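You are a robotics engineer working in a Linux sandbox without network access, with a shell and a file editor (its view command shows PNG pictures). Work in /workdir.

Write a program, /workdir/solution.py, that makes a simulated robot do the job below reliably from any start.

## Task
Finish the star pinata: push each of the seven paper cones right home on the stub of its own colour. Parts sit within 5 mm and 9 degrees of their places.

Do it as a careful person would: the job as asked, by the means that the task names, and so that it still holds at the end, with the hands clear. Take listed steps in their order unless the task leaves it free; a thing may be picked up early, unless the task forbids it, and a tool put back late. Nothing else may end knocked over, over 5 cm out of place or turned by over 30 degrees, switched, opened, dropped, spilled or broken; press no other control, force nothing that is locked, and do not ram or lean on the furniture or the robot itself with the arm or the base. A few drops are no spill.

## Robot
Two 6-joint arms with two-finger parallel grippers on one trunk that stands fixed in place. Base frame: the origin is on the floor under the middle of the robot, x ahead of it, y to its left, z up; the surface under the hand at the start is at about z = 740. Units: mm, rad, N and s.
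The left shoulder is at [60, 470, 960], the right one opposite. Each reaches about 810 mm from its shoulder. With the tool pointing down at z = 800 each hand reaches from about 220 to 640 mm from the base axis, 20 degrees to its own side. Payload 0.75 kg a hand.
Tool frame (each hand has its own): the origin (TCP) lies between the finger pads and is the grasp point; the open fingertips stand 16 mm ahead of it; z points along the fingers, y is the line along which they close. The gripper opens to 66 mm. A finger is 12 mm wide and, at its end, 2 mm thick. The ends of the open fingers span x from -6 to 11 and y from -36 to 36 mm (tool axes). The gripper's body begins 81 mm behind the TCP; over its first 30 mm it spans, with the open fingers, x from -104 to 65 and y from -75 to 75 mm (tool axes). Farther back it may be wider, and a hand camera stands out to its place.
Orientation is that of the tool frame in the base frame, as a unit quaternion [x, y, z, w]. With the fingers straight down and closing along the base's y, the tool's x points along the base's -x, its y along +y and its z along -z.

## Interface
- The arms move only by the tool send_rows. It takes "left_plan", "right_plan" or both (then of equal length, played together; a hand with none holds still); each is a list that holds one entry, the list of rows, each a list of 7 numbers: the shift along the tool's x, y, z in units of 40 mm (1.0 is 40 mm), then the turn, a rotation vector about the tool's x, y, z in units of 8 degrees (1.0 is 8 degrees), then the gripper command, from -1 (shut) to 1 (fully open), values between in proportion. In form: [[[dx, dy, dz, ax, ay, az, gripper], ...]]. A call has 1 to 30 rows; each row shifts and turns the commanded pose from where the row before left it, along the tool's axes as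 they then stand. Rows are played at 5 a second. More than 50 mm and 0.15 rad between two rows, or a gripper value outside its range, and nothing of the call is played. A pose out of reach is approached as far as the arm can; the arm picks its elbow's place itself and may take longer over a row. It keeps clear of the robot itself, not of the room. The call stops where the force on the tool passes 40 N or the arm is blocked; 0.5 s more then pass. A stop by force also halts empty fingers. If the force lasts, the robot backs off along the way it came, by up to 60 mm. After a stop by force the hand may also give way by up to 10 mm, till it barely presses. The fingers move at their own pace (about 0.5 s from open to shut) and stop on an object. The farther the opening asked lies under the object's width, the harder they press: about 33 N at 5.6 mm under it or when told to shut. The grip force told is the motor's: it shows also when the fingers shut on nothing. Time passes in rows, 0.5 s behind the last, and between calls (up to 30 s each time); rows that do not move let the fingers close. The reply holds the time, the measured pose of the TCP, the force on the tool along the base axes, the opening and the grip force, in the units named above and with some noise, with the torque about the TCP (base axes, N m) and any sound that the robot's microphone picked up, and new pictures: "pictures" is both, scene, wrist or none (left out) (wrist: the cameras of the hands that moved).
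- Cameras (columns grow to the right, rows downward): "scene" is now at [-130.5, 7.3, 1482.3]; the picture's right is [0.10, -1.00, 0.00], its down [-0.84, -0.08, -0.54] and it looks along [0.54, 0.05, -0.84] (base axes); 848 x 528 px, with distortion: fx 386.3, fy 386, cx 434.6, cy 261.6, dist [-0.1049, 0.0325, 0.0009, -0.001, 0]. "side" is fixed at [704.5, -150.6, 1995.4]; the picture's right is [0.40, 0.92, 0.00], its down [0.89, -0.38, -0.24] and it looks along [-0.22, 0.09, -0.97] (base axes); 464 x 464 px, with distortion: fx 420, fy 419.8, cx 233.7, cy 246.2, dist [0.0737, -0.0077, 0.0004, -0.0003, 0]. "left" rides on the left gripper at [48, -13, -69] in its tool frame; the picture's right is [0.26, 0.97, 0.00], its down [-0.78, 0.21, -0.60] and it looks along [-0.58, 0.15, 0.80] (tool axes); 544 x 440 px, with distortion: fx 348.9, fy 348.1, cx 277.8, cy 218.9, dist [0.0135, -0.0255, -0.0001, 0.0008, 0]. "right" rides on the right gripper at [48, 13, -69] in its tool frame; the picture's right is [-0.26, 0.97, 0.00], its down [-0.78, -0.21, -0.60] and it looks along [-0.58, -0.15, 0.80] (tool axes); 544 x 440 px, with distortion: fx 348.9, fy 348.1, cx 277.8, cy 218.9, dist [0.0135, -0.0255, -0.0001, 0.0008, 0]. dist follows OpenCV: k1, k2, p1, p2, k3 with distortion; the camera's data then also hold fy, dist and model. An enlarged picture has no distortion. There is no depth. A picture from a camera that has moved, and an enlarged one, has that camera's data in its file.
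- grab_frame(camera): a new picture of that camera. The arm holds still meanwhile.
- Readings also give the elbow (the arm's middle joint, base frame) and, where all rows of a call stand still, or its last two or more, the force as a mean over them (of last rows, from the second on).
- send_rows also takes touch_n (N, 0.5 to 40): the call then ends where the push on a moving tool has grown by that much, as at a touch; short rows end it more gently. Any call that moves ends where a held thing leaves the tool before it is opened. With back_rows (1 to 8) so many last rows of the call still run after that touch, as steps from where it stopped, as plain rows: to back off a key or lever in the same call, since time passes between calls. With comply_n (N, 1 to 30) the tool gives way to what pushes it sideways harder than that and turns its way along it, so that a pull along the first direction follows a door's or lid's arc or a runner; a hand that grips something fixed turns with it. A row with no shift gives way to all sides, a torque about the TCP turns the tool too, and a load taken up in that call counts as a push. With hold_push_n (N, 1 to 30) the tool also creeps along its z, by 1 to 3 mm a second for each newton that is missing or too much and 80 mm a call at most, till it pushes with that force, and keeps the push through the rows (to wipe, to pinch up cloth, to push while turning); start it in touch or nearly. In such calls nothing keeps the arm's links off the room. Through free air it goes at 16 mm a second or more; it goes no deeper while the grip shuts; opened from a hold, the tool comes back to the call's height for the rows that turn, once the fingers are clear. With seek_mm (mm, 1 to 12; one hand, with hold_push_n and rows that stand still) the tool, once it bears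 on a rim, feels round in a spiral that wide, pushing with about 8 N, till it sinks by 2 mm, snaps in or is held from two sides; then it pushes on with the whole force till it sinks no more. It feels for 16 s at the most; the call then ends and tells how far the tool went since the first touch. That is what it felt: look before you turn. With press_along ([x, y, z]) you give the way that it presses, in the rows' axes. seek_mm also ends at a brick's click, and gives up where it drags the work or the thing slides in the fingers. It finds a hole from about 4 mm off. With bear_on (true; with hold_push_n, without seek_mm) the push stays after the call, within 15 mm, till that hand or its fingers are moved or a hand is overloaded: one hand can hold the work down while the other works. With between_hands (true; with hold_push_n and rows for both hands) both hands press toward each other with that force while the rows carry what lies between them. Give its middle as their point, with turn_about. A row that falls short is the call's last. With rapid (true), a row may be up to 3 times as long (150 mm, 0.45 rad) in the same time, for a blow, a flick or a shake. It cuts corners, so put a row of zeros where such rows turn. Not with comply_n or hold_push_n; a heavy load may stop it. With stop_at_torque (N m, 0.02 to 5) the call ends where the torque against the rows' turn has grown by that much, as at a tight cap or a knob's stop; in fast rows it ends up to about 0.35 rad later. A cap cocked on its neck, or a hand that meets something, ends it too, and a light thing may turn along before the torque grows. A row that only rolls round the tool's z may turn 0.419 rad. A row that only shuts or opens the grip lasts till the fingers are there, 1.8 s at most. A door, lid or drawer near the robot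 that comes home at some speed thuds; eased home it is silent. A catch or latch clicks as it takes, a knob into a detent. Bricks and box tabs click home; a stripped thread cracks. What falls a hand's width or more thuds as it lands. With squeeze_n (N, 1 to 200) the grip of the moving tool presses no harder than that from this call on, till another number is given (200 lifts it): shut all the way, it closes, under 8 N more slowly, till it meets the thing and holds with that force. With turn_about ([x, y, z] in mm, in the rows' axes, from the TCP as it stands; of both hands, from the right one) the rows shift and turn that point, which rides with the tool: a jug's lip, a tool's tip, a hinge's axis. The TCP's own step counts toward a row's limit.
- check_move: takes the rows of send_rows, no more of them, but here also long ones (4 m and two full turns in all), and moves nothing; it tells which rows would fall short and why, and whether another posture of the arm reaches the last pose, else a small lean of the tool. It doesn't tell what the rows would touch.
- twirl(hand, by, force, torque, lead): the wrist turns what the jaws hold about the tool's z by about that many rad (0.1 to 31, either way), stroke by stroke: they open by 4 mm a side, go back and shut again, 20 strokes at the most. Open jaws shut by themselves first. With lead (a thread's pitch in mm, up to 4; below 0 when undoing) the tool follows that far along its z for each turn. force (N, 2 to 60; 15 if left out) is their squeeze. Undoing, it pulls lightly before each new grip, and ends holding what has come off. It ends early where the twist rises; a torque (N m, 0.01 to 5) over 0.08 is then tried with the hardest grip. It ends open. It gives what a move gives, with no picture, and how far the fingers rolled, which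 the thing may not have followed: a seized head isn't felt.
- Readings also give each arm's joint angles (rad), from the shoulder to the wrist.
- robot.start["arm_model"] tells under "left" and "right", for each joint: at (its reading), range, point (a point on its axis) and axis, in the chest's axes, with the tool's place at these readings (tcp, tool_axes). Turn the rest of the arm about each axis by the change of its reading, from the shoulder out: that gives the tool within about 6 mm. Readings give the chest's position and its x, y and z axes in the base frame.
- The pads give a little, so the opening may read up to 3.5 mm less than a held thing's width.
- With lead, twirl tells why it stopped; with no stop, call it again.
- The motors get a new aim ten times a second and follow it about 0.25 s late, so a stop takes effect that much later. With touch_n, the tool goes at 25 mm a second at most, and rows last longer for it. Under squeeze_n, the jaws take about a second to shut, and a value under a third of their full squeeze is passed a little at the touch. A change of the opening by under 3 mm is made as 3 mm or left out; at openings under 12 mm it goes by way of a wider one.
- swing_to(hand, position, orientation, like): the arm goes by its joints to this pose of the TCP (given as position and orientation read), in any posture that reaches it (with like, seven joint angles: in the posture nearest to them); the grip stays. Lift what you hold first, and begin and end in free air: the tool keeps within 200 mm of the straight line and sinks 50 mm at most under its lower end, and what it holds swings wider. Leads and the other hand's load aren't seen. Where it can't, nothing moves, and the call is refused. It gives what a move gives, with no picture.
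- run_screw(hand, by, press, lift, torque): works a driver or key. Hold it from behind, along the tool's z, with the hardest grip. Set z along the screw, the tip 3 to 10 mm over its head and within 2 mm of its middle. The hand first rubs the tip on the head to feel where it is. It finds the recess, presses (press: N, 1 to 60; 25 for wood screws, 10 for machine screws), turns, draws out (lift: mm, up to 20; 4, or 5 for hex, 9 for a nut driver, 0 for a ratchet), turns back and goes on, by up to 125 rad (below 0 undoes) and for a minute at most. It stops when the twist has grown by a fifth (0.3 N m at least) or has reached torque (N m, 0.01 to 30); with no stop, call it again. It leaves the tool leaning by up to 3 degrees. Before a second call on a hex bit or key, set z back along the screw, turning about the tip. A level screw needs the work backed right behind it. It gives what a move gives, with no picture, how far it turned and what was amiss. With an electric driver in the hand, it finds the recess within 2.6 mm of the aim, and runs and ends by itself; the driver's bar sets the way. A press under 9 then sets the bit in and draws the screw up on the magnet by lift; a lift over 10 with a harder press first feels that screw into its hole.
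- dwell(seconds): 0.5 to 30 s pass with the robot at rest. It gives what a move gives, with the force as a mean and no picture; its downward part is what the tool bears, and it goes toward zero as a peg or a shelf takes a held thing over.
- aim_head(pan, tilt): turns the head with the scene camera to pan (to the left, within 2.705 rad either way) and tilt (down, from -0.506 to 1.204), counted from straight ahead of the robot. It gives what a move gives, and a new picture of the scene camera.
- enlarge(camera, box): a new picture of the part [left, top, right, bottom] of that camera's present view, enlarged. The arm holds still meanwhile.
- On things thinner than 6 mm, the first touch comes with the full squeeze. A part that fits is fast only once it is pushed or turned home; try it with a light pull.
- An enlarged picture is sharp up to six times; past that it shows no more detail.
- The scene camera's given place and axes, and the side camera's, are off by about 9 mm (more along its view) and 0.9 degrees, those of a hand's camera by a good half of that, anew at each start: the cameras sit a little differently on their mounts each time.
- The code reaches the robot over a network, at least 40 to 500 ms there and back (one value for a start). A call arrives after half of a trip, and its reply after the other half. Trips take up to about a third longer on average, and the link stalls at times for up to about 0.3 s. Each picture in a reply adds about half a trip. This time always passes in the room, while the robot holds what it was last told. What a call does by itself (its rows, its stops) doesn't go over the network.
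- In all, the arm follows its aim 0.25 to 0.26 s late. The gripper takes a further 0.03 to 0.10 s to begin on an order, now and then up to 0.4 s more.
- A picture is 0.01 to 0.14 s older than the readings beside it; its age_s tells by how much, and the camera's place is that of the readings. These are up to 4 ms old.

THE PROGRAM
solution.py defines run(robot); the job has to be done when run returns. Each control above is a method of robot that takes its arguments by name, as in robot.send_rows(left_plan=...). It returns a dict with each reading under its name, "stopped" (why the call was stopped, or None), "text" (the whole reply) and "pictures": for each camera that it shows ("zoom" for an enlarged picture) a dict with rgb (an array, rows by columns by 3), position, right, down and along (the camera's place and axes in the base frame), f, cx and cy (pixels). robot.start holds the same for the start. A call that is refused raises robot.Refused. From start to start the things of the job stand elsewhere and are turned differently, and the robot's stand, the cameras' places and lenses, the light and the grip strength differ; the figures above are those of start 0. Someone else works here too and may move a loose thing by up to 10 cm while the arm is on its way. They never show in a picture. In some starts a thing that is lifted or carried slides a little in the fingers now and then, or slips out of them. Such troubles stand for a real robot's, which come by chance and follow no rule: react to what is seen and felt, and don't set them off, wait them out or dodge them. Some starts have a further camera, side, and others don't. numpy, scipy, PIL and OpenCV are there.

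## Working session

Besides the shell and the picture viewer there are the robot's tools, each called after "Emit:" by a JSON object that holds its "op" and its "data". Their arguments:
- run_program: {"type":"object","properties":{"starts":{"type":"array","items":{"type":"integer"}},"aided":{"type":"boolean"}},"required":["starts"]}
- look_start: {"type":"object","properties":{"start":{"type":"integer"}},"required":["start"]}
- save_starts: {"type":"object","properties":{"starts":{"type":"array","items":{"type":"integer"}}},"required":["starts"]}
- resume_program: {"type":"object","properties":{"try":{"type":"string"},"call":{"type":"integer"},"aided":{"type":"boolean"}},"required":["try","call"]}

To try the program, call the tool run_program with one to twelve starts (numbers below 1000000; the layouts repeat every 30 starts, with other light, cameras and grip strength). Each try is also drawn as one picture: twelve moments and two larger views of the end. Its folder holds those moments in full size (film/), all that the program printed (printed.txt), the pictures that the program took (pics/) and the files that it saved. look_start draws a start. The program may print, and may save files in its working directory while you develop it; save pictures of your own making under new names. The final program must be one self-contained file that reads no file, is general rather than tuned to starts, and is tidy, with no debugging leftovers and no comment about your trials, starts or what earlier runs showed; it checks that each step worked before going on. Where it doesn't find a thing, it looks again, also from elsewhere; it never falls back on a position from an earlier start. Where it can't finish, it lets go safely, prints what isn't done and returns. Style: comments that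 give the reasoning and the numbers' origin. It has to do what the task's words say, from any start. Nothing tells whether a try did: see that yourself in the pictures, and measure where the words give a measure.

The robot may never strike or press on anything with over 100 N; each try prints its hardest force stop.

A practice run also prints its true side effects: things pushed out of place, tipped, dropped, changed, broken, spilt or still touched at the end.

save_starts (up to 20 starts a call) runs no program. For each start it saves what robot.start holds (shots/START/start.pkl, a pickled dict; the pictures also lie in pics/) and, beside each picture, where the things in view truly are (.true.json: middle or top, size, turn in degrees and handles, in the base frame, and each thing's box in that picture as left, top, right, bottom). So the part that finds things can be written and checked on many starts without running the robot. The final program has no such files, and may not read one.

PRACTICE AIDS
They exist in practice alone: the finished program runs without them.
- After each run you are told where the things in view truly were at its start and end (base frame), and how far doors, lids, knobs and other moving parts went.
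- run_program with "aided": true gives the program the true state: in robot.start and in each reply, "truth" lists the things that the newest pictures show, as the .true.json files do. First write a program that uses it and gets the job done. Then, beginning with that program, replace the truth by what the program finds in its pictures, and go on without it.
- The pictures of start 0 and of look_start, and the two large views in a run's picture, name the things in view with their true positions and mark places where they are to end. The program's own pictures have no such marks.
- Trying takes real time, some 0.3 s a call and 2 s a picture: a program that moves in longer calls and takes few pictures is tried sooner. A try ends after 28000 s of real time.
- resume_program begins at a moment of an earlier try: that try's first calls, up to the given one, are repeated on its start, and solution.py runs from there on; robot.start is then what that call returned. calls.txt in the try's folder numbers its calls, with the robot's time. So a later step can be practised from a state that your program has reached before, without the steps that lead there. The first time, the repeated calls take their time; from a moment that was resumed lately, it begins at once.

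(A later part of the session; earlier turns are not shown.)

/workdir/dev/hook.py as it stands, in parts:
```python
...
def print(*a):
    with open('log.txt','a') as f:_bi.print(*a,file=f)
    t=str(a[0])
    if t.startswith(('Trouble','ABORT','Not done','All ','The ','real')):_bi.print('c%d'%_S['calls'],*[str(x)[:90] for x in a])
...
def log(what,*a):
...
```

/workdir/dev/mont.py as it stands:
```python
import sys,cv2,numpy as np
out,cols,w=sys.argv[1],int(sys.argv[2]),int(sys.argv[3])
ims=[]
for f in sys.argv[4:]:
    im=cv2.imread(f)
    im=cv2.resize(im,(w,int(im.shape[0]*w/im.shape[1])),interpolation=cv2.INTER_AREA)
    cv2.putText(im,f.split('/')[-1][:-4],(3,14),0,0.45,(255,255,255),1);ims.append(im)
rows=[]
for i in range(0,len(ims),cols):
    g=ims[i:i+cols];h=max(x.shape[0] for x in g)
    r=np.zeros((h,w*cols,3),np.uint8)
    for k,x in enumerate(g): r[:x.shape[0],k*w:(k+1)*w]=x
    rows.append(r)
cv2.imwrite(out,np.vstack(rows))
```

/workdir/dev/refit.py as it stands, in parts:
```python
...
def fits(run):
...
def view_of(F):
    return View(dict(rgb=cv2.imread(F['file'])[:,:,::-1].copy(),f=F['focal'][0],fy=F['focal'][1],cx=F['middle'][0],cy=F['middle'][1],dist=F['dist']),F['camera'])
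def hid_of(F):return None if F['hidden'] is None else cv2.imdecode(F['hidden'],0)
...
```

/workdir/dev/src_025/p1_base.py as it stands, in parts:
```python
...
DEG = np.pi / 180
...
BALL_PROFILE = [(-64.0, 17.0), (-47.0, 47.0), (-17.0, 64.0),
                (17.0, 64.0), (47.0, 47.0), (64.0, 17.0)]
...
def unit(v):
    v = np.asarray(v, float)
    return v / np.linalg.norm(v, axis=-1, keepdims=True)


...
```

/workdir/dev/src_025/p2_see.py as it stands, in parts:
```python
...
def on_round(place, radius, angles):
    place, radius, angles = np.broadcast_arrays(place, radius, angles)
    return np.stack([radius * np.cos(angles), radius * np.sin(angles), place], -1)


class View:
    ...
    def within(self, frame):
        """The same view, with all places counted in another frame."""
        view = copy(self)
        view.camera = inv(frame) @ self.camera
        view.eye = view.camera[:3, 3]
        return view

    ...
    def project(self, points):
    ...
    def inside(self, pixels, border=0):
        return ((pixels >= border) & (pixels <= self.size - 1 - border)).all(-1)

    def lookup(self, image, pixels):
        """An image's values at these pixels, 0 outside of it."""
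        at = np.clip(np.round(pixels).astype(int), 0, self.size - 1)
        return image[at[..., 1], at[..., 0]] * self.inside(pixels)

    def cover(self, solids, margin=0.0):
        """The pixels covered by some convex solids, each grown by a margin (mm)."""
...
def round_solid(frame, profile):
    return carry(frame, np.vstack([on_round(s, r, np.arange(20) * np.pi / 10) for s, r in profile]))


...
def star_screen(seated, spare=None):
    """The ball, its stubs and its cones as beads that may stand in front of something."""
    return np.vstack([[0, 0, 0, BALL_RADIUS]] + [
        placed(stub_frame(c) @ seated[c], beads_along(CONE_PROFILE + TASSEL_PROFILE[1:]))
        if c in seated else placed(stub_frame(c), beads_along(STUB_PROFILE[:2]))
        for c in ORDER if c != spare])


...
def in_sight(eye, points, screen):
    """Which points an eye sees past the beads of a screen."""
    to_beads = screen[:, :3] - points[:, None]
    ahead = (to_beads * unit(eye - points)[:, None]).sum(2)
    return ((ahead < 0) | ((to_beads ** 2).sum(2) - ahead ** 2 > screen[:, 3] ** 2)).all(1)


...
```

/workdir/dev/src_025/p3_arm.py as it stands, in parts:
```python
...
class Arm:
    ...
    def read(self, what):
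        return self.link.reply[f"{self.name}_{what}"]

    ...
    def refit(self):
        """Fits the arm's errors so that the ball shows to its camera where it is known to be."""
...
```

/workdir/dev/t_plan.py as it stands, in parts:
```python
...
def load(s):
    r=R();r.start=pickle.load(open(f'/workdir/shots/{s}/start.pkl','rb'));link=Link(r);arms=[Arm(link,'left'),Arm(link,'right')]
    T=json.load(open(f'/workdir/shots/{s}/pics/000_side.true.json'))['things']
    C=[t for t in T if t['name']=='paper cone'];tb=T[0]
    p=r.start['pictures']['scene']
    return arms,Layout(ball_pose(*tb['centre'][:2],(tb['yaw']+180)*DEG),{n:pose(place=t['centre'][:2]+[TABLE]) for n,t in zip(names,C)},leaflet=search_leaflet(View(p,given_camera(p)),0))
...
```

View /tmp/a.png

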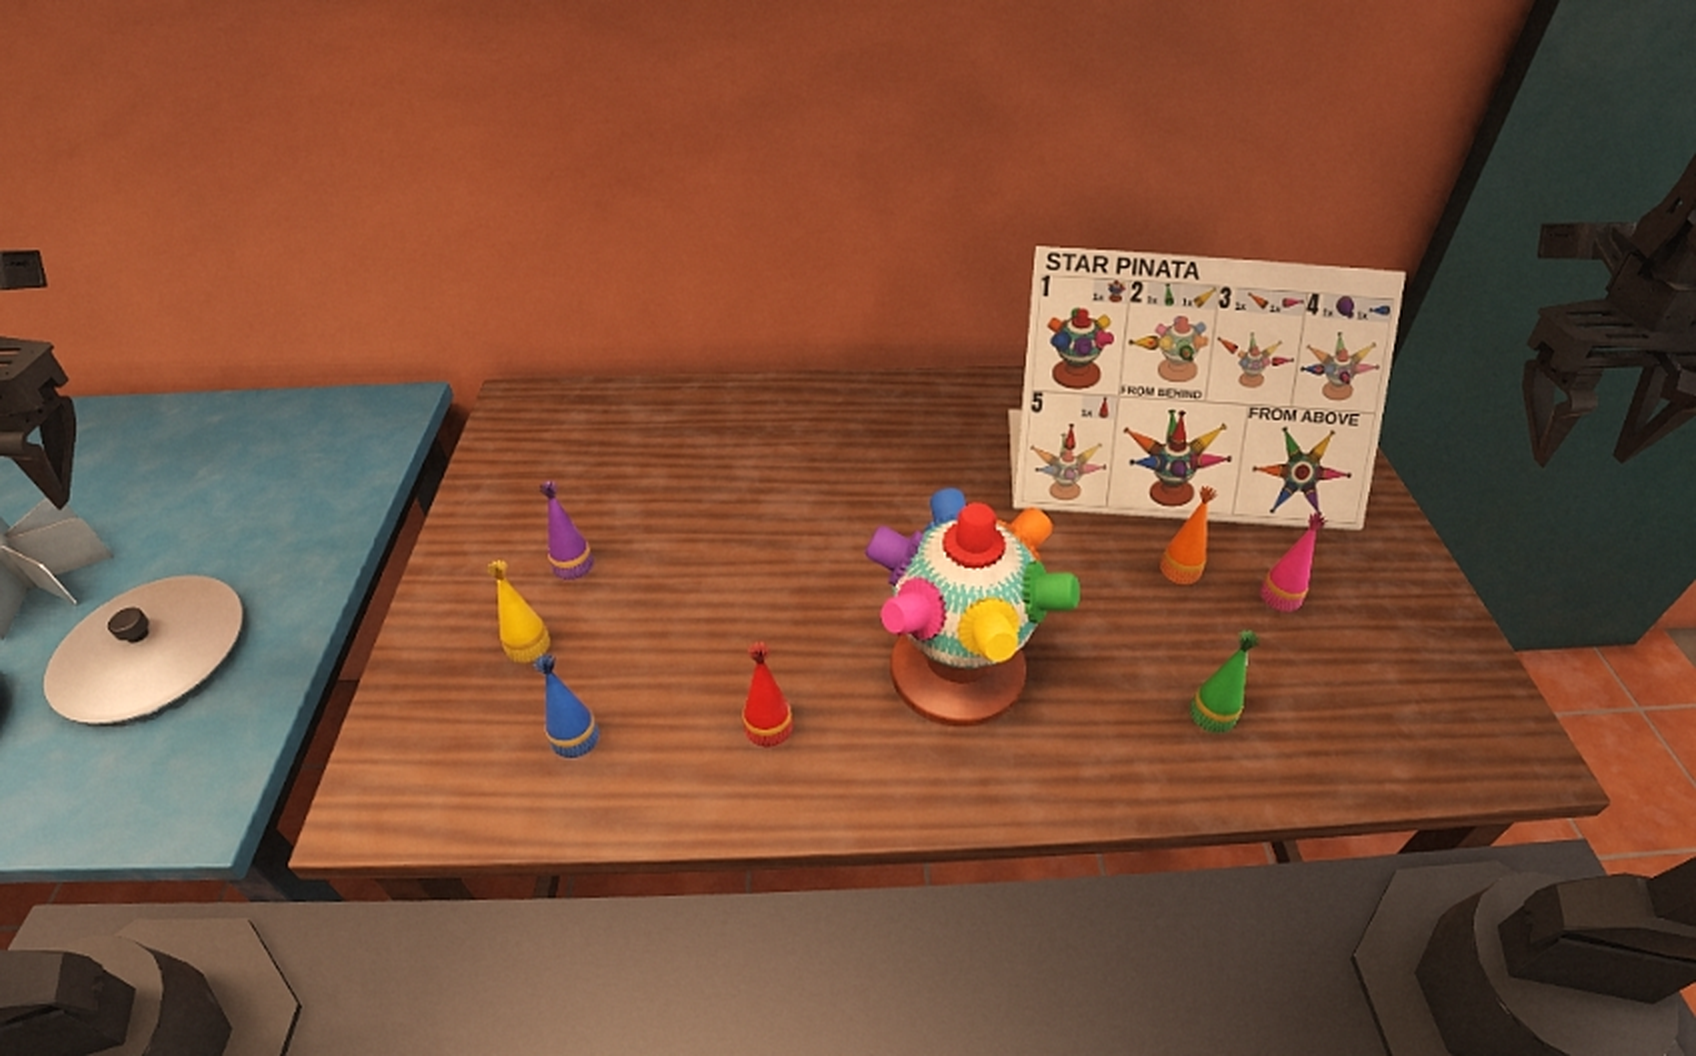

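View /tmp/b.png

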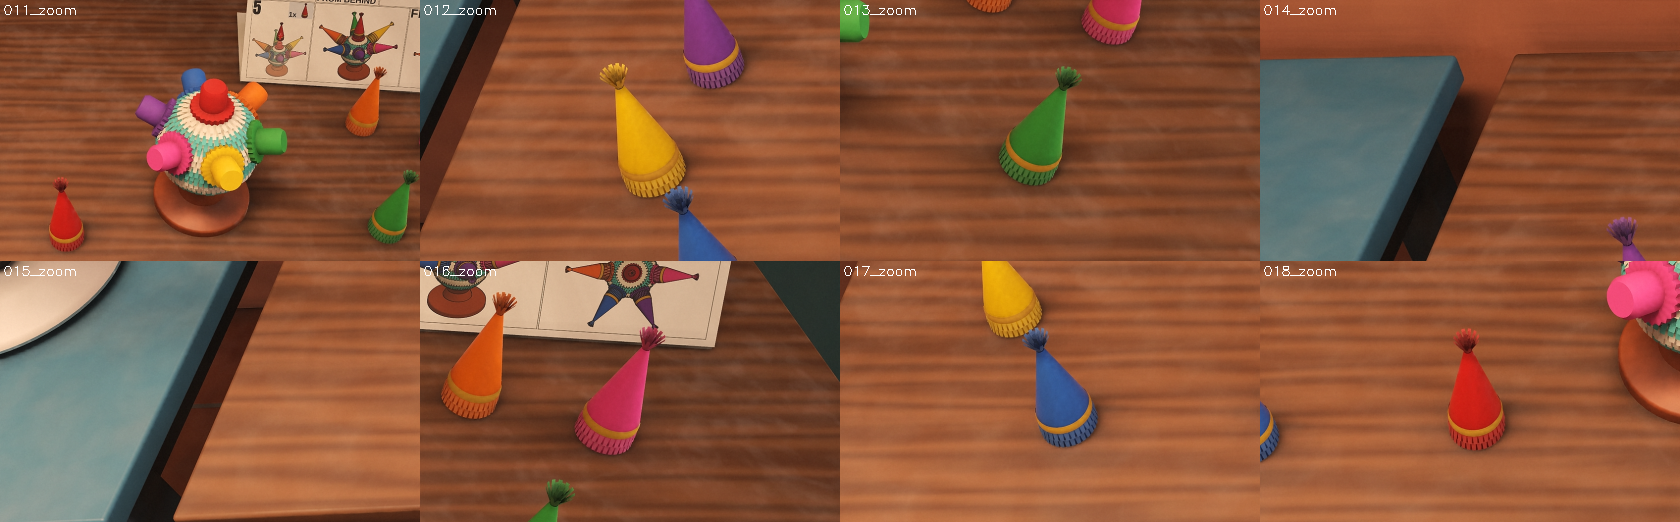

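Emit:
{"op": "save_starts", "data": {"starts": [100,101,102,103,104,105,106,107,108,109,110,111,112,113,114,115,116,117,118,119]}}

```text
shots/100: start.pkl, pics/000_scene.true.json, pics/000_right.true.json, pics/000_left.true.json, pics/000_side.true.json
shots/101: start.pkl, pics/000_scene.true.json, pics/000_right.true.json, pics/000_left.true.json, pics/000_side.true.json
shots/102: start.pkl, pics/000_scene.true.json, pics/000_right.true.json, pics/000_left.true.json, pics/000_side.true.json
shots/103: start.pkl, pics/000_scene.true.json, pics/000_right.true.json, pics/000_left.true.json, pics/000_side.true.json
shots/104: start.pkl, pics/000_scene.true.json, pics/000_right.true.json, pics/000_left.true.json, pics/000_side.true.json
shots/105: start.pkl, pics/000_scene.true.json, pics/000_right.true.json, pics/000_left.true.json, pics/000_side.true.json
shots/106: start.pkl, pics/000_scene.true.json, pics/000_right.true.json, pics/000_left.true.json, pics/000_side.true.json
shots/107: start.pkl, pics/000_scene.true.json, pics/000_right.true.json, pics/000_left.true.json, pics/000_side.true.json
shots/108: start.pkl, pics/000_scene.true.json, pics/000_right.true.json, pics/000_left.true.json, pics/000_side.true.json
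shots/109: start.pkl, pics/000_scene.true.json, pics/000_right.true.json, pics/000_left.true.json, pics/000_side.true.json
shots/110: start.pkl, pics/000_scene.true.json, pics/000_right.true.json, pics/000_left.true.json, pics/000_side.true.json
shots/111: start.pkl, pics/000_scene.true.json, pics/000_right.true.json, pics/000_left.true.json, pics/000_side.true.json
shots/112: start.pkl, pics/000_scene.true.json, pics/000_right.true.json, pics/000_left.true.json, pics/000_side.true.json
shots/113: start.pkl, pics/000_scene.true.json, pics/000_right.true.json, pics/000_left.true.json, pics/000_side.true.json
shots/114: start.pkl, pics/000_scene.true.json, pics/000_right.true.json, pics/000_left.true.json, pics/000_side.true.json
shots/115: start.pkl, pics/000_scene.true.json, pics/000_right.true.json, pics/000_left.true.json, pics/000_side.true.json
shots/116: start.pkl, pics/000_scene.true.json, pics/000_right.true.json, pics/000_left.true.json, pics/000_side.true.json
shots/117: start.pkl, pics/000_scene.true.json, pics/000_right.true.json, pics/000_left.true.json, pics/000_side.true.json
shots/118: start.pkl, pics/000_scene.true.json, pics/000_right.true.json, pics/000_left.true.json, pics/000_side.true.json
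shots/119: start.pkl, pics/000_scene.true.json, pics/000_right.true.json, pics/000_left.true.json, pics/000_side.true.json
```

```bash
cd /workdir
cat dev/ev2.py; cat dev/hues.py; ls shots | wc -l; du -sh runs shots; df -h /workdir | tail -1
```

```text
import os;os.environ['OMP_NUM_THREADS']='1'
exec(open('/workdir/dev/refit.py').read())
cv2.setNumThreads(1)
from multiprocessing import Pool
rng=np.random.default_rng(0);A=[]
for f in sorted(glob.glob('/tmp/fits_02[2-4]*.pkl')):
    seen={}
    for F in pickle.load(open(f,'rb')):
        c='ball' if len(F['shape'])>3 else F['shape'][0][1]
        F['kind']=c+('S' if 'zoom' in F['file'] else 'H');key=(F['file'],c)
        if key not in seen or F['out'][1]>seen[key]['out'][1]:seen[key]=F
    for F in seen.values():
        p={'ballH':.05,'ballS':.12,'orangeH':.3,'orangeS':.3,'yellowH':.35,'yellowS':.3,'redH':.12}.get(F['kind'],.012)
        if F['out'][1]>.3 and rng.uniform()<p:A.append(F)
def one(a):
    n,cast=a;F=A[n];v=view_of(F)
    if cast:
        r=np.random.default_rng(n);v.rgb=(np.clip(v.rgb*r.uniform(.85,1.25),0,255)*np.exp(r.normal(size=3)*.06)).clip(0,255).astype(np.float32)
    b,s=fit_outline(v,F['shape'],F['guess'],F['doubt'],F['search'],hid_of(F),F['start'],F['sheen'])
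    return s,distance(b,F['out'][0])
def ev(name):
    print(name)
    for cast in (0,1):
        with Pool(2) as p:M=np.array(p.map(one,[(n,cast) for n in range(len(A))],chunksize=8))
        K=np.array([F['kind'] if F['kind'][:3] in('bal','ora','yel','red') else 'other' for F in A])
        print('  cast',cast,' | '.join(f"{k} {np.percentile(M[K==k,0],5):.2f} {M[K==k,0].mean():.3f} m{(M[K==k,1]>1.5).sum()}" for k in ('ballH','ballS','orangeH','orangeS','yellowH','yellowS','redH','other')),flush=True)
def likeness2(rgb, colour):
    hsv = cv2.cvtColor(np.ascontiguousarray(rgb, np.float32) / 255, cv2.COLOR_RGB2HSV)
    hue,sat,val=np.moveaxis(hsv,-1,0)
    if colour in WARM:hue=np.where(hue<90,hue/np.interp(val,[.2,.6,1],[.78,.95,1.27]),hue)
    hues, saturations = PAPERS[colour][:4], PAPERS[colour][4:]
    return (np.interp(hue, hues, [0, 1, 1, 0], period=360)*np.interp(sat, saturations, [0, 1]) * np.interp(val, [0.06, 0.12], [0, 1]))
if __name__=='__main__':
    print(len(A));ev('old')
    likeness=likeness2;WARM=('orange','yellow','gold','gold on yellow')
    PAPERS.update({'orange':(10,17,29,37,.55,.85),'yellow':(26,37,56,70,.45,.75),'gold':(23,36,52,62,.35,.55),'gold on yellow':(15,25,34,50,.3,.5)})
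    ev('new')
import os;os.environ['OMP_NUM_THREADS']='1'
exec(open('/workdir/dev/refit.py').read())
cv2.setNumThreads(1)
from multiprocessing import Pool
def one(run):
    cache=f'/tmp/fits_{run}.pkl'
    if os.path.exists(cache):Fs=pickle.load(open(cache,'rb'))
    else:
        Fs=fits(run);pickle.dump(Fs,open(cache,'wb'))
    out=[];seen=set()
    for F in Fs:
        if F['out'][1]<.6:continue
        ball=len(F['shape'])>3;key=(F['file'],ball,F['shape'][0][1])
        if key in seen:continue
        seen.add(key);v=view_of(F);body=F['out'][0];hid=hid_of(F)
        cam=F['file'].split('_')[-1][:-4];cam='scene' if cam=='zoom' else cam
        for fr,c,o,sc in F['shape']:
            if o is CONE_OUTLINE or o is POINT_OUTLINE:prof=[(s,20-(s-32)*.2353) for s in np.arange(36,92,6)]
            elif o is STUB_OUTLINE:prof=[(s,16.4) for s in (76,82,88,93)]
            else:continue
            own=v.within(body@fr);ang=np.arange(0,360,15)*DEG
            P=np.vstack([on_round(s,r,ang) for s,r in prof]);N=unit(P*[1,1,0])
            k=((N*unit(own.eye-P)).sum(1)>.45)&in_sight(v.within(body).eye,carry(fr,P),sc)&(own.depth(P)>20)
            px=own.project(P[k]);k=own.inside(px,2)
            if hid is not None:k&=own.lookup(hid,px)==0
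            if k.sum()<8:continue
            px=np.round(px[k]).astype(int);out.append((run,cam,c,'stub' if o is STUB_OUTLINE else 'cone',F['file'],v.rgb[px[:,1],px[:,0]].astype(np.uint8)))
        if F['who']=='survey_ball':
            a=np.arange(0,360,5)*DEG;px=v.project(np.c_[body[0,3]+100*np.cos(a)+0,body[1,3]+220*np.sin(a),np.full(len(a),740)]);px=np.round(px[v.inside(px,2)]).astype(int)
            out.append((run,cam,'table','table',F['file'],v.rgb[px[:,1],px[:,0]].astype(np.uint8)))
    return out
if __name__=='__main__':
    runs=sorted(r.split('/')[-2] for r in glob.glob('/workdir/runs/02[1-4]_*/fits.pkl'))
    with Pool(2) as p:R=sum(p.map(one,runs,chunksize=1),[])
    pickle.dump(R,open('/tmp/hues.pkl','wb'));print(len(R))
50
9.2G	runs
240M	shots
/dev/vda        252G   11G   71G  14% /
```

Emit:
{"op": "save_starts", "data": {"starts": [120,121,122,123,124,125,126,127,128,129,130,131,132,133,134,135,136,137,138,139]}}

```text
shots/120: start.pkl, pics/000_scene.true.json, pics/000_right.true.json, pics/000_left.true.json, pics/000_side.true.json
shots/121: start.pkl, pics/000_scene.true.json, pics/000_right.true.json, pics/000_left.true.json, pics/000_side.true.json
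shots/122: start.pkl, pics/000_scene.true.json, pics/000_right.true.json, pics/000_left.true.json, pics/000_side.true.json
shots/123: start.pkl, pics/000_scene.true.json, pics/000_right.true.json, pics/000_left.true.json, pics/000_side.true.json
shots/124: start.pkl, pics/000_scene.true.json, pics/000_right.true.json, pics/000_left.true.json, pics/000_side.true.json
shots/125: start.pkl, pics/000_scene.true.json, pics/000_right.true.json, pics/000_left.true.json, pics/000_side.true.json
shots/126: start.pkl, pics/000_scene.true.json, pics/000_right.true.json, pics/000_left.true.json, pics/000_side.true.json
shots/127: start.pkl, pics/000_scene.true.json, pics/000_right.true.json, pics/000_left.true.json, pics/000_side.true.json
shots/128: start.pkl, pics/000_scene.true.json, pics/000_right.true.json, pics/000_left.true.json, pics/000_side.true.json
shots/129: start.pkl, pics/000_scene.true.json, pics/000_right.true.json, pics/000_left.true.json, pics/000_side.true.json
shots/130: start.pkl, pics/000_scene.true.json, pics/000_right.true.json, pics/000_left.true.json, pics/000_side.true.json
shots/131: start.pkl, pics/000_scene.true.json, pics/000_right.true.json, pics/000_left.true.json, pics/000_side.true.json
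shots/132: start.pkl, pics/000_scene.true.json, pics/000_right.true.json, pics/000_left.true.json, pics/000_side.true.json
shots/133: start.pkl, pics/000_scene.true.json, pics/000_right.true.json, pics/000_left.true.json, pics/000_side.true.json
shots/134: start.pkl, pics/000_scene.true.json, pics/000_right.true.json, pics/000_left.true.json, pics/000_side.true.json
shots/135: start.pkl, pics/000_scene.true.json, pics/000_right.true.json, pics/000_left.true.json, pics/000_side.true.json
shots/136: start.pkl, pics/000_scene.true.json, pics/000_right.true.json, pics/000_left.true.json, pics/000_side.true.json
shots/137: start.pkl, pics/000_scene.true.json, pics/000_right.true.json, pics/000_left.true.json, pics/000_side.true.json
shots/138: start.pkl, pics/000_scene.true.json, pics/000_right.true.json, pics/000_left.true.json, pics/000_side.true.json
shots/139: start.pkl, pics/000_scene.true.json, pics/000_right.true.json, pics/000_left.true.json, pics/000_side.true.json
```

```bash
cd /workdir && cat dev/refit.py; python3 dev/mont.py /tmp/b.png 8 220 $(for s in $(seq 0 23) $(seq 100 139); do echo shots/$s/pics/000_scene.png; done)
```

```text
import sys,pickle,json,glob
exec(open('/workdir/src/p1_base.py').read()+open('/workdir/src/p2_see.py').read())
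np.set_printoptions(precision=1,suppress=True,linewidth=200)
def loadpic(f):
    p=json.load(open(f.replace('.png','.json')));p['rgb']=cv2.imread(f)[:,:,::-1].copy();return p
def draw(view,shape,body,hidden=None,ball=None,text=''):
    im=np.ascontiguousarray(view.rgb[:,:,::-1]).astype(np.uint8)
    P,N,o,f,n=match_outline(view,shape,body,4,hidden)
    for u,ok,oo,nn in zip(view.project(P),f,o,n):
        cv2.circle(im,tuple(int(x) for x in np.round(u)),1,(255,255,255) if ok and abs(oo)<2.5*nn else (255,255,0),-1)
    cv2.putText(im,text,(3,im.shape[0]-8),0,.6,(0,255,0),2)
    return im
OUT={'cone':CONE_OUTLINE,'mouth':MOUTH_OUTLINE,'stub':STUB_OUTLINE,'ros':ROSETTE_OUTLINE,'point':POINT_OUTLINE}
def fits(run):
    pics={}
    for f in glob.glob(f'/workdir/runs/{run}/pics/*.png'):
        pics[float(cv2.imread(f)[:,:,::-1][::7,::7].sum(dtype=np.float64))]=f
    out=[]
    for F in pickle.load(open(f'/workdir/runs/{run}/fits.pkl','rb')):
        if F['key'] not in pics:continue
        F['file']=pics[F['key']];F['shape']=[(p[0],p[1],OUT[p[2]],p[3] if len(p)>3 else np.zeros((0,4))) for p in F['shape']];out.append(F)
    return out
def view_of(F):
    return View(dict(rgb=cv2.imread(F['file'])[:,:,::-1].copy(),f=F['focal'][0],fy=F['focal'][1],cx=F['middle'][0],cy=F['middle'][1],dist=F['dist']),F['camera'])
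def hid_of(F):return None if F['hidden'] is None else cv2.imdecode(F['hidden'],0)
def redo(F,**k):
    G={**F,**k};return fit_outline(view_of(G),G['shape'],G['guess'],G['doubt'],G['search'],hid_of(G),G['start'])
def sheet(ims,cols,w=480,out='/tmp/m.jpg'):
    ims=[cv2.resize(i,(w,int(i.shape[0]*w/i.shape[1])),interpolation=cv2.INTER_AREA) for i in ims];h=max(i.shape[0] for i in ims)
    ims=[np.pad(i,((0,h-i.shape[0]),(0,0),(0,0))) for i in ims]
    while len(ims)%cols:ims.append(ims[0]*0)
    cv2.imwrite(out,np.vstack([np.hstack(ims[i:i+cols]) for i in range(0,len(ims),cols)]))
```

View /tmp/b.png

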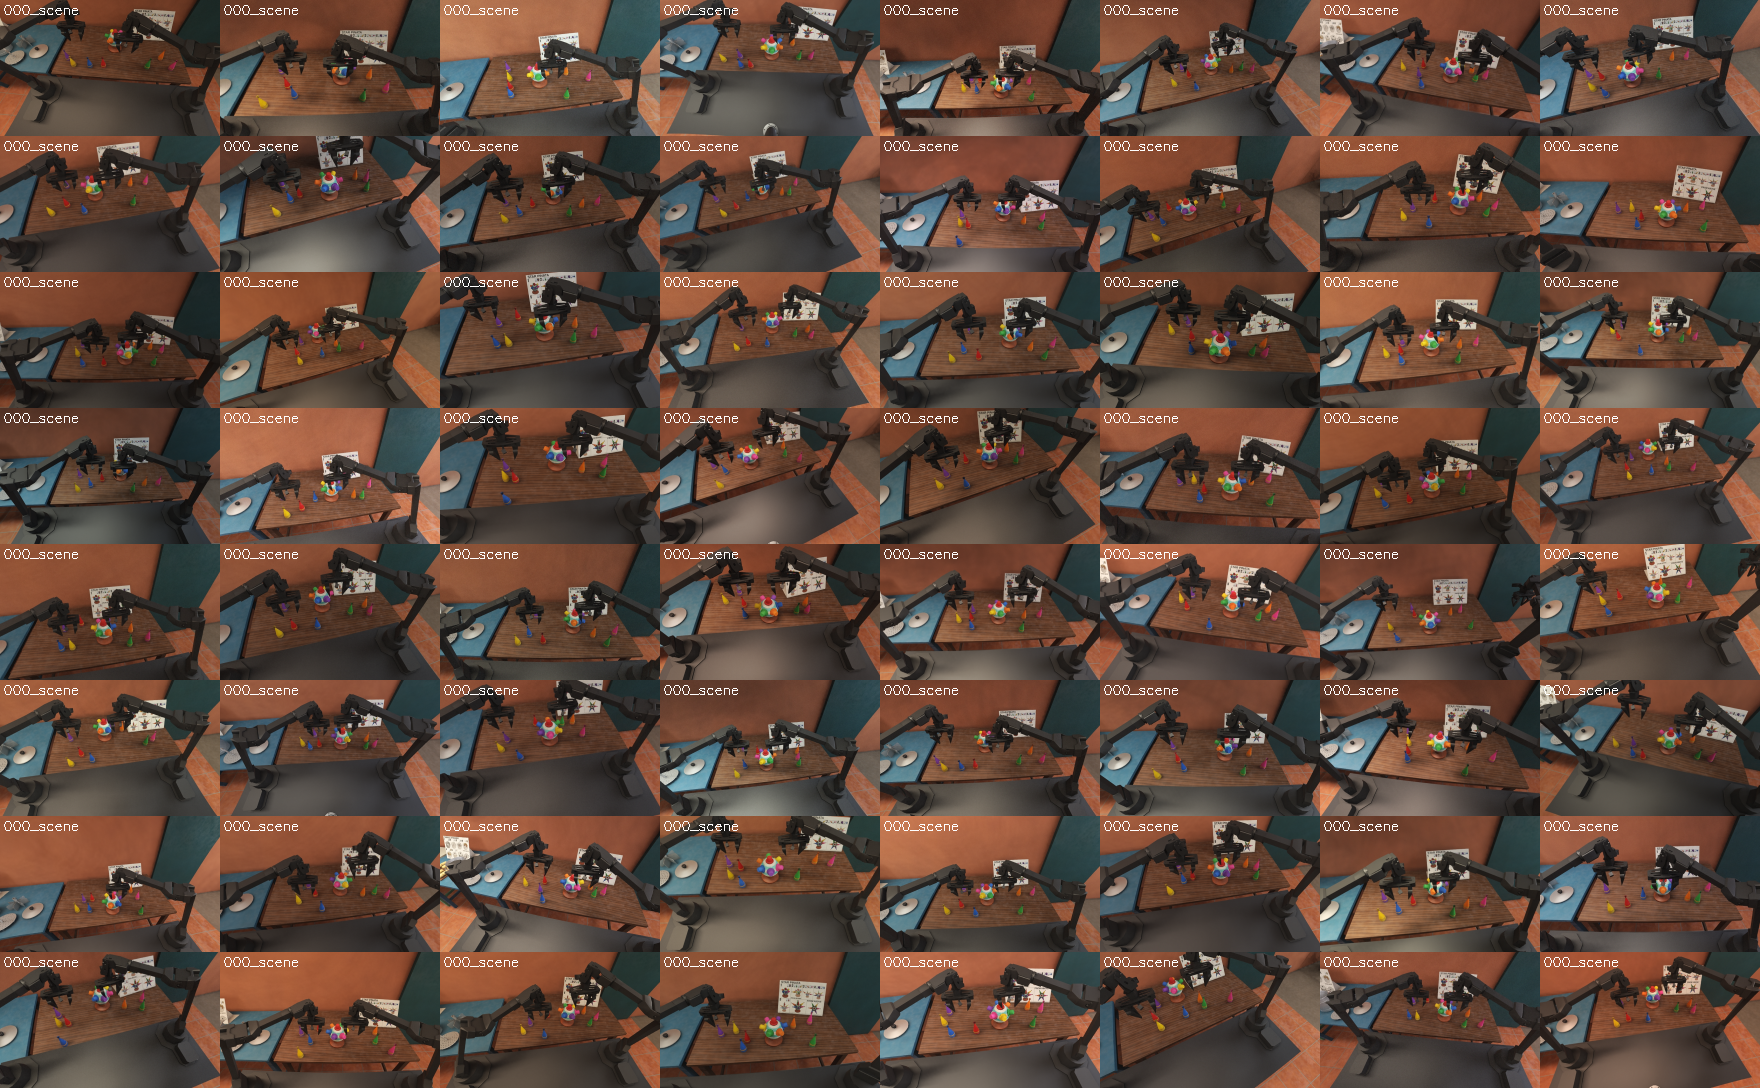

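```bash
cd /workdir && python3 - <<'EOF'
s=open('dev/hues.py').read()
s=s.replace("runs/02[1-4]_*","runs/02[1-6]_*")
s=s.replace("""        if F['who']=='survey_ball':""","""        if ball:
            m=v.cover([round_solid(body,[(a*.85,b*.85) for a,b in BALL_PROFILE])])
            if hid is not None:m&=1-hid
            out.append((run,cam,'core','core',F['file'],v.rgb[m>0][::3].astype(np.uint8)[:6000000]) if len([o for o in out if o[1]==cam and o[2]=='core'])<6 else (run,cam,'x','x','',None))
        if F['who']=='survey_ball':""")
open('dev/hues.py','w').write(s)
EOF
time python3 dev/hues.py
```

```text
19926
real	3m12.605s
user	5m44.463s
sys	0m11.069s
```

```bash
cd /workdir && cat > /tmp/wb1.py <<'EOF'
import pickle,numpy as np,cv2,collections
np.set_printoptions(precision=2,suppress=True,linewidth=200)
R=pickle.load(open('/tmp/hues.pkl','rb'))
G=collections.defaultdict(lambda:collections.defaultdict(list))
for run,cam,c,kind,f,px in R:
    if px is not None and len(px):G[run,cam][c if kind in('core','table') else c+'_'+kind].append(px.astype(np.float32))
def hsv(px):
    h=cv2.cvtColor(np.ascontiguousarray(px[None],np.float32)/255,cv2.COLOR_RGB2HSV)[0];return h
def white(px,lo=80,hi=95):
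    m=px.min(1);a,b=np.percentile(m,[lo,hi]);return np.median(px[(m>=a)&(m<=b)],0)
if __name__=='__main__':
    rows=[]
    for (run,cam),g in G.items():
        if 'core' not in g:continue
        w=white(g['core'][0]);ws=np.array([white(p) for p in g['core']]);r=np.log(ws[:,[0,2]]/ws[:,1:2])
        t=np.median(np.vstack(g['table']),0) if 'table' in g else np.full(3,np.nan)
        pu=np.median(hsv(np.vstack(g['purple_stub'])),0) if 'purple_stub' in g else np.full(3,np.nan)
        rows.append((r[0,0]-r[0,1],run,cam,w,r.mean(0),r.std(0),np.log(t[[0,2]]/t[1]),pu))
    rows.sort(key=lambda x:x[0])
    for r in rows[:8]+rows[len(rows)//2-3:len(rows)//2+3]+rows[-16:]:print(*r[1:])
    print(len(rows));A=np.array([r[4] for r in rows]);print(A.mean(0),A.std(0),np.mean([r[5] for r in rows],0))
EOF
python3 /tmp/wb1.py
```

```text
024_start32 left [164. 211. 186.] [ 0.01 -0.11] [0.12 0.01] [nan nan] [nan nan nan]
022_start9 right [176. 184. 185.] [-0.04  0.  ] [0.   0.01] [nan nan] [nan nan nan]
021_start9 right [177. 183. 185.] [-0.03  0.  ] [0.   0.01] [nan nan] [nan nan nan]
023_start12 left [150. 166. 156.] [-0.18 -0.05] [0.21 0.02] [nan nan] [nan nan nan]
024_start37 scene [211. 223. 211.] [-0.05 -0.06] [0. 0.] [ 0.24 -0.33] [nan nan nan]
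021_start5 left [174. 187. 173.] [-0.02 -0.08] [0.04 0.01] [nan nan] [nan nan nan]
026_start44 left [126. 136. 125.] [-0.   -0.39] [0.1  0.61] [nan nan] [281.38   0.56   0.45]
022_start5 left [161. 172. 159.] [-0.11 -0.07] [0.18 0.02] [nan nan] [nan nan nan]
026_start49 scene [183. 170. 153.] [ 0.07 -0.11] [0. 0.] [ 0.43 -0.32] [285.     0.55   0.46]
026_start45 scene [182. 170. 152.] [ 0.06 -0.12] [0.   0.01] [ 0.41 -0.3 ] [285.88   0.54   0.5 ]
021_start14 right [185. 173. 154.] [ 0.07 -0.12] [0.01 0.01] [nan nan] [nan nan nan]
022_start14 right [185. 173. 154.] [ 0.07 -0.12] [0.01 0.01] [nan nan] [nan nan nan]
023_start22 scene [220. 208. 183.] [ 0.05 -0.12] [0. 0.] [ 0.41 -0.39] [nan nan nan]
023_start23 scene [201. 191. 167.] [ 0.04 -0.12] [0.   0.01] [ 0.38 -0.37] [nan nan nan]
021_start21 left [167. 146. 124.] [ 0.13 -0.15] [0.02 0.01] [nan nan] [nan nan nan]
022_start21 left [170. 148. 126.] [ 0.13 -0.15] [0.02 0.01] [nan nan] [nan nan nan]
024_start27 left [181. 159. 134.] [ 0.12 -0.16] [0.01 0.01] [nan nan] [nan nan nan]
025_start63 right [254. 229. 188.] [ 0.17 -0.2 ] [0.04 0.  ] [nan nan] [322.74   0.55   0.71]
026_start47 scene [184. 163. 136.] [ 0.11 -0.18] [0.01 0.  ] [ 0.48 -0.41] [295.64   0.52   0.49]
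021_start17 scene [187. 169. 138.] [ 0.1 -0.2] [0. 0.] [ 0.51 -0.45] [nan nan nan]
022_start17 scene [189. 170. 139.] [ 0.1 -0.2] [0.01 0.  ] [ 0.48 -0.48] [nan nan nan]
022_start0 left [162. 145. 119.] [ 0.38 -0.2 ] [0.55 0.03] [nan nan] [nan nan nan]
021_start0 left [162. 144. 118.] [ 0.39 -0.21] [0.56 0.03] [nan nan] [nan nan nan]
023_start15 left [195. 170. 142.] [ 0.16 -0.2 ] [0.03 0.02] [nan nan] [nan nan nan]
025_start62 left [198. 177. 144.] [ 0.11 -0.21] [0.02 0.02] [nan nan] [302.37   0.5    0.51]
022_start17 left [203.5 182.  147. ] [ 0.11 -0.22] [0.01 0.02] [nan nan] [nan nan nan]
021_start17 left [197. 176. 142.] [ 0.1  -0.22] [0.03 0.02] [nan nan] [nan nan nan]
024_start28 left [150. 133. 106.] [-0.03 -0.2 ] [0.29 0.04] [nan nan] [nan nan nan]
026_start46 scene [245. 210. 170.] [ 0.13 -0.19] [0.02 0.01] [ 0.56 -0.47] [314.84   0.52   0.67]
026_start46 right [252. 207. 172.] [ 0.21 -0.18] [0.01 0.01] [nan nan] [319.78   0.55   0.66]
186
[ 0.04 -0.13] [0.08 0.06] [0.06 0.03]
```

```bash
cd /workdir && cat > dev/whites.py <<'EOF'
import os;os.environ['OMP_NUM_THREADS']='1'
exec(open('/workdir/dev/refit.py').read())
cv2.setNumThreads(1)
from multiprocessing import Pool
def one(run):
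    Fs=pickle.load(open(f'/tmp/fits_{run}.pkl','rb'));out={};n={}
    for F in Fs:
        if len(F['shape'])<4 or F['out'][1]<.4:continue
        cam=F['file'].split('_')[-1][:-4];cam='scene' if cam=='zoom' else cam
        d=out.setdefault((run,cam),{})
        if len(d)>=3 and F['file'] not in d:continue
        d[F['file']]=F
    res={}
    for k,d in out.items():
        res[k]=[]
        for F in d.values():
            v=view_of(F);body=F['out'][0];hid=hid_of(F);own=v.within(body)
            pol=np.arange(20,70,3)*DEG;az=np.arange(0,360,5)*DEG
            P=on_round(63*np.cos(pol)[:,None],63*np.sin(pol)[:,None],az)
            ok=((P/63*unit(own.eye-P)).sum(-1)>.3)
            ok&=in_sight(own.eye,P.reshape(-1,3),star_screen({})[1:]).reshape(ok.shape)
            px=own.project(P);ok&=own.inside(px)
            if hid is not None:ok&=own.lookup(hid,px)==0
            at=np.clip(np.round(px).astype(int),0,own.size-1)
            res[k].append((v.rgb[at[...,1],at[...,0]],ok,F['file']))
    return res
if __name__=='__main__':
    runs=sorted(r.split('/')[-2] for r in glob.glob('/workdir/runs/02[1-6]_*/fits.pkl'))
    W={}
    with Pool(2) as p:
        for r in p.map(one,runs,chunksize=1):W.update(r)
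    pickle.dump(W,open('/tmp/whites.pkl','wb'))
    ims=[]
    for k in list(W)[::7]:
        row=np.hstack([np.pad(c*ok[...,None],((1,1),(1,1),(0,0))) for c,ok,f in (W[k]*3)[:3]]);ims.append(row)
    im=np.vstack([np.hstack(ims[i:i+2]) for i in range(0,len(ims)-1,2)])
    cv2.imwrite('/tmp/a.png',cv2.resize(im[:,:,::-1].astype(np.uint8),None,fx=3.5,fy=3.5,interpolation=cv2.INTER_NEAREST))
EOF
time python3 dev/whites.py
```

```text
real	0m6.056s
user	0m9.794s
sys	0m0.771s
```

View /tmp/a.png

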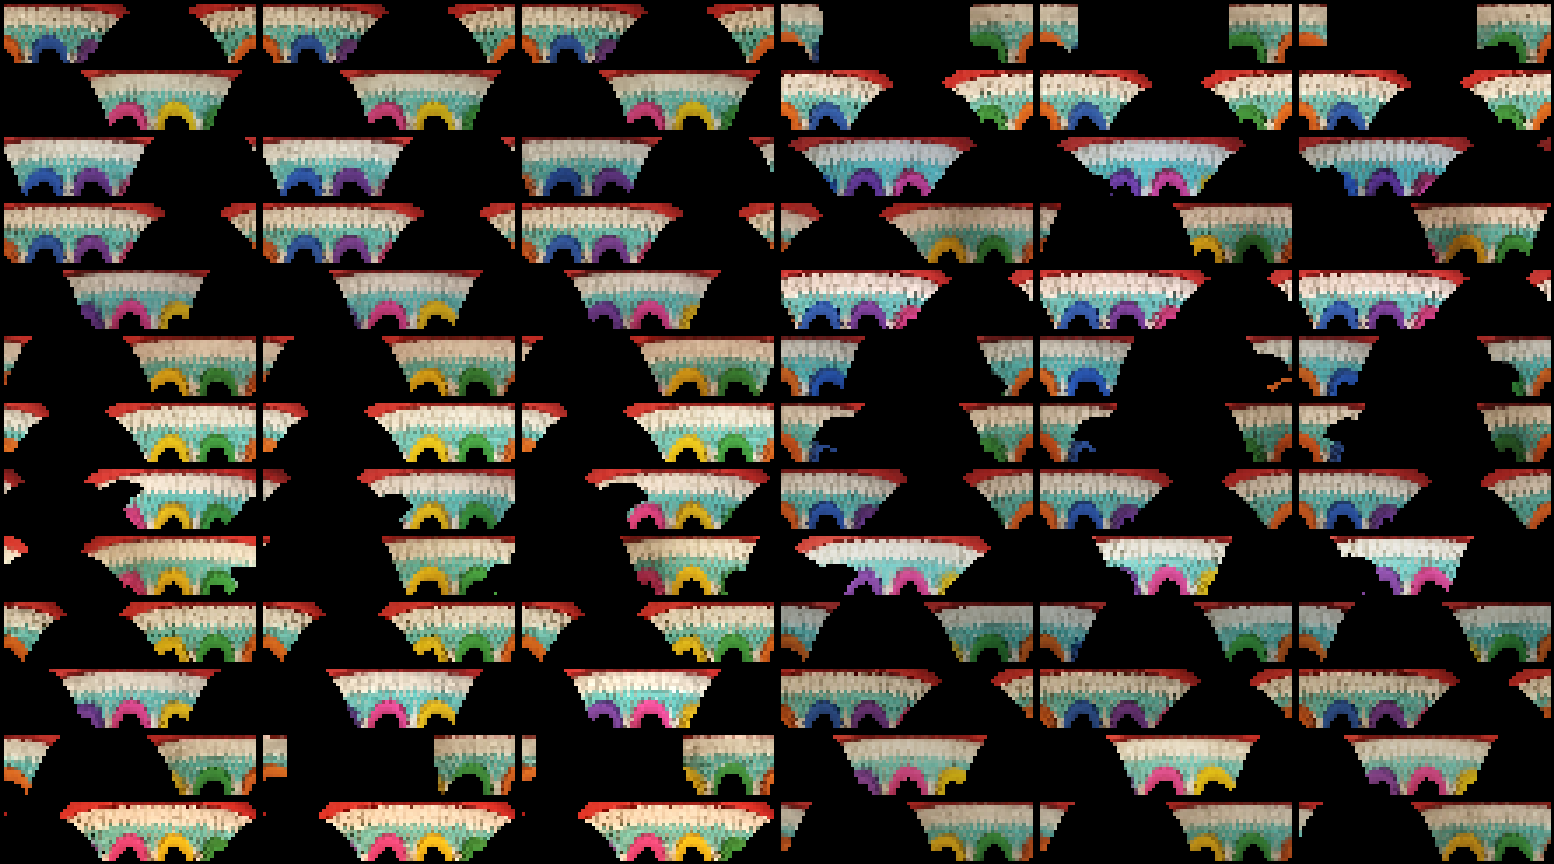

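```bash
cd /workdir && cat > /tmp/wb2.py <<'EOF'
exec(open('/tmp/wb1.py').read().split("if __name__")[0])
W=pickle.load(open('/tmp/whites.pkl','rb'))
def wh(c,ok):
    px=c[3:6][ok[3:6]]
    if len(px)<15:return None
    return np.median(np.log((px+1)/(px[:,1:2]+1)),0)
WB={};sp=[]
for k,v in W.items():
    w=[x for x in (wh(c,ok) for c,ok,f in v) if x is not None]
    if w:WB[k]=np.median(w,0);sp.append(np.std(w,0))
A=np.array(list(WB.values()));print(len(WB),len(W),'mean',A.mean(0).round(3).tolist(),'sd',A.std(0),'min',A.min(0),'max',A.max(0),'within',np.mean(sp,0),np.max(sp,0))
REF=np.median(A,0);print('ref',REF.tolist())
def nh(h):
    hue=h[:,0];hue=np.where(hue<70,hue/np.interp(h[:,2],[.2,.6,1],[.78,.95,1.27]),hue);return hue
for paper in ['table']+[c+'_cone' for c in 'red orange yellow green blue purple pink'.split()]:
    for p in (0,.7,1):
        H=[];S=[]
        for k,g in G.items():
            if paper in g and k in WB:
                px=np.vstack(g[paper])[::5]*np.exp(p*(REF-WB[k]));h=hsv(px);hue=nh(h)
                if paper[:3] in('red',):hue=(hue+180)%360-180
                if paper[:4] in('pink',):hue=(hue-180)%360+180
                H.append(np.percentile(hue,[10,50,90]));S.append(np.percentile(h[:,1],[10,50,90]))
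        H=np.array(H);S=np.array(S)
        print(f"{paper:12s} p={p:.1f} n={len(H)} hue med {H[:,1].min():.0f}..{H[:,1].max():.0f} sd {H[:,1].std():.1f} (p10 min {H[:,0].min():.0f}, p90 max {H[:,2].max():.0f}) | sat med {S[:,1].min():.2f}..{S[:,1].max():.2f} sd {S[:,1].std():.3f} (p10 min {S[:,0].min():.2f}, p90 max {S[:,2].max():.2f})")
EOF
python3 /tmp/wb2.py
```

```text
186 186 mean [0.0729999989271164, 0.0, -0.12600000202655792] sd [0.04 0.   0.04] min [-0.05  0.   -0.23] max [0.21 0.   0.01] within [0. 0. 0.] [0.07 0.   0.02]
ref [0.07329056411981583, 0.0, -0.1229681745171547]
table        p=0.0 n=62 hue med 21..31 sd 1.6 (p10 min 17, p90 max 281) | sat med 0.44..0.64 sd 0.038 (p10 min 0.35, p90 max 0.86)
table        p=0.7 n=62 hue med 22..27 sd 1.0 (p10 min 17, p90 max 280) | sat med 0.50..0.60 sd 0.024 (p10 min 0.35, p90 max 0.85)
table        p=1.0 n=62 hue med 23..26 sd 0.9 (p10 min 18, p90 max 280) | sat med 0.50..0.58 sd 0.020 (p10 min 0.35, p90 max 0.84)
red_cone     p=0.0 n=46 hue med -27..5 sd 4.4 (p10 min -30, p90 max 8) | sat med 0.54..0.89 sd 0.079 (p10 min 0.34, p90 max 0.91)
red_cone     p=0.7 n=46 hue med -24..3 sd 3.8 (p10 min -26, p90 max 6) | sat med 0.56..0.88 sd 0.078 (p10 min 0.35, p90 max 0.90)
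red_cone     p=1.0 n=46 hue med -23..3 sd 3.6 (p10 min -25, p90 max 6) | sat med 0.57..0.87 sd 0.077 (p10 min 0.35, p90 max 0.90)
orange_cone  p=0.0 n=66 hue med 16..30 sd 1.9 (p10 min 15, p90 max 32) | sat med 0.69..0.92 sd 0.043 (p10 min 0.53, p90 max 0.95)
orange_cone  p=0.7 n=66 hue med 18..28 sd 1.5 (p10 min 16, p90 max 29) | sat med 0.68..0.91 sd 0.042 (p10 min 0.51, p90 max 0.94)
orange_cone  p=1.0 n=66 hue med 18..27 sd 1.4 (p10 min 16, p90 max 28) | sat med 0.68..0.91 sd 0.041 (p10 min 0.50, p90 max 0.94)
yellow_cone  p=0.0 n=62 hue med 34..53 sd 3.0 (p10 min 30, p90 max 56) | sat med 0.62..0.95 sd 0.074 (p10 min 0.48, p90 max 0.97)
yellow_cone  p=0.7 n=62 hue med 38..48 sd 1.9 (p10 min 34, p90 max 50) | sat med 0.63..0.95 sd 0.074 (p10 min 0.50, p90 max 0.97)
yellow_cone  p=1.0 n=62 hue med 37..47 sd 2.0 (p10 min 34, p90 max 49) | sat med 0.63..0.94 sd 0.075 (p10 min 0.50, p90 max 0.97)
green_cone   p=0.0 n=66 hue med 84..127 sd 6.0 (p10 min 67, p90 max 132) | sat med 0.42..0.66 sd 0.050 (p10 min 0.32, p90 max 0.70)
green_cone   p=0.7 n=66 hue med 91..125 sd 4.7 (p10 min 74, p90 max 131) | sat med 0.43..0.64 sd 0.048 (p10 min 0.31, p90 max 0.68)
green_cone   p=1.0 n=66 hue med 95..125 sd 4.4 (p10 min 77, p90 max 131) | sat med 0.44..0.64 sd 0.048 (p10 min 0.31, p90 max 0.68)
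blue_cone    p=0.0 n=47 hue med 216..225 sd 2.0 (p10 min 212, p90 max 256) | sat med 0.38..0.75 sd 0.069 (p10 min 0.19, p90 max 0.78)
blue_cone    p=0.7 n=47 hue med 217..226 sd 1.9 (p10 min 213, p90 max 252) | sat med 0.41..0.75 sd 0.065 (p10 min 0.21, p90 max 0.77)
blue_cone    p=1.0 n=47 hue med 218..226 sd 1.8 (p10 min 213, p90 max 250) | sat med 0.42..0.75 sd 0.065 (p10 min 0.21, p90 max 0.77)
purple_cone  p=0.0 n=55 hue med 274..313 sd 8.2 (p10 min 267, p90 max 322) | sat med 0.48..0.61 sd 0.033 (p10 min 0.23, p90 max 0.64)
purple_cone  p=0.7 n=55 hue med 275..302 sd 6.1 (p10 min 271, p90 max 310) | sat med 0.50..0.60 sd 0.032 (p10 min 0.23, p90 max 0.63)
purple_cone  p=1.0 n=55 hue med 275..298 sd 5.9 (p10 min 271, p90 max 312) | sat med 0.49..0.60 sd 0.032 (p10 min 0.24, p90 max 0.63)
pink_cone    p=0.0 n=60 hue med 329..348 sd 4.1 (p10 min 326, p90 max 352) | sat med 0.48..0.76 sd 0.060 (p10 min 0.28, p90 max 0.79)
pink_cone    p=0.7 n=60 hue med 329..345 sd 3.2 (p10 min 328, p90 max 350) | sat med 0.49..0.75 sd 0.058 (p10 min 0.30, p90 max 0.77)
pink_cone    p=1.0 n=60 hue med 327..345 sd 3.1 (p10 min 326, p90 max 349) | sat med 0.50..0.75 sd 0.057 (p10 min 0.31, p90 max 0.77)
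```

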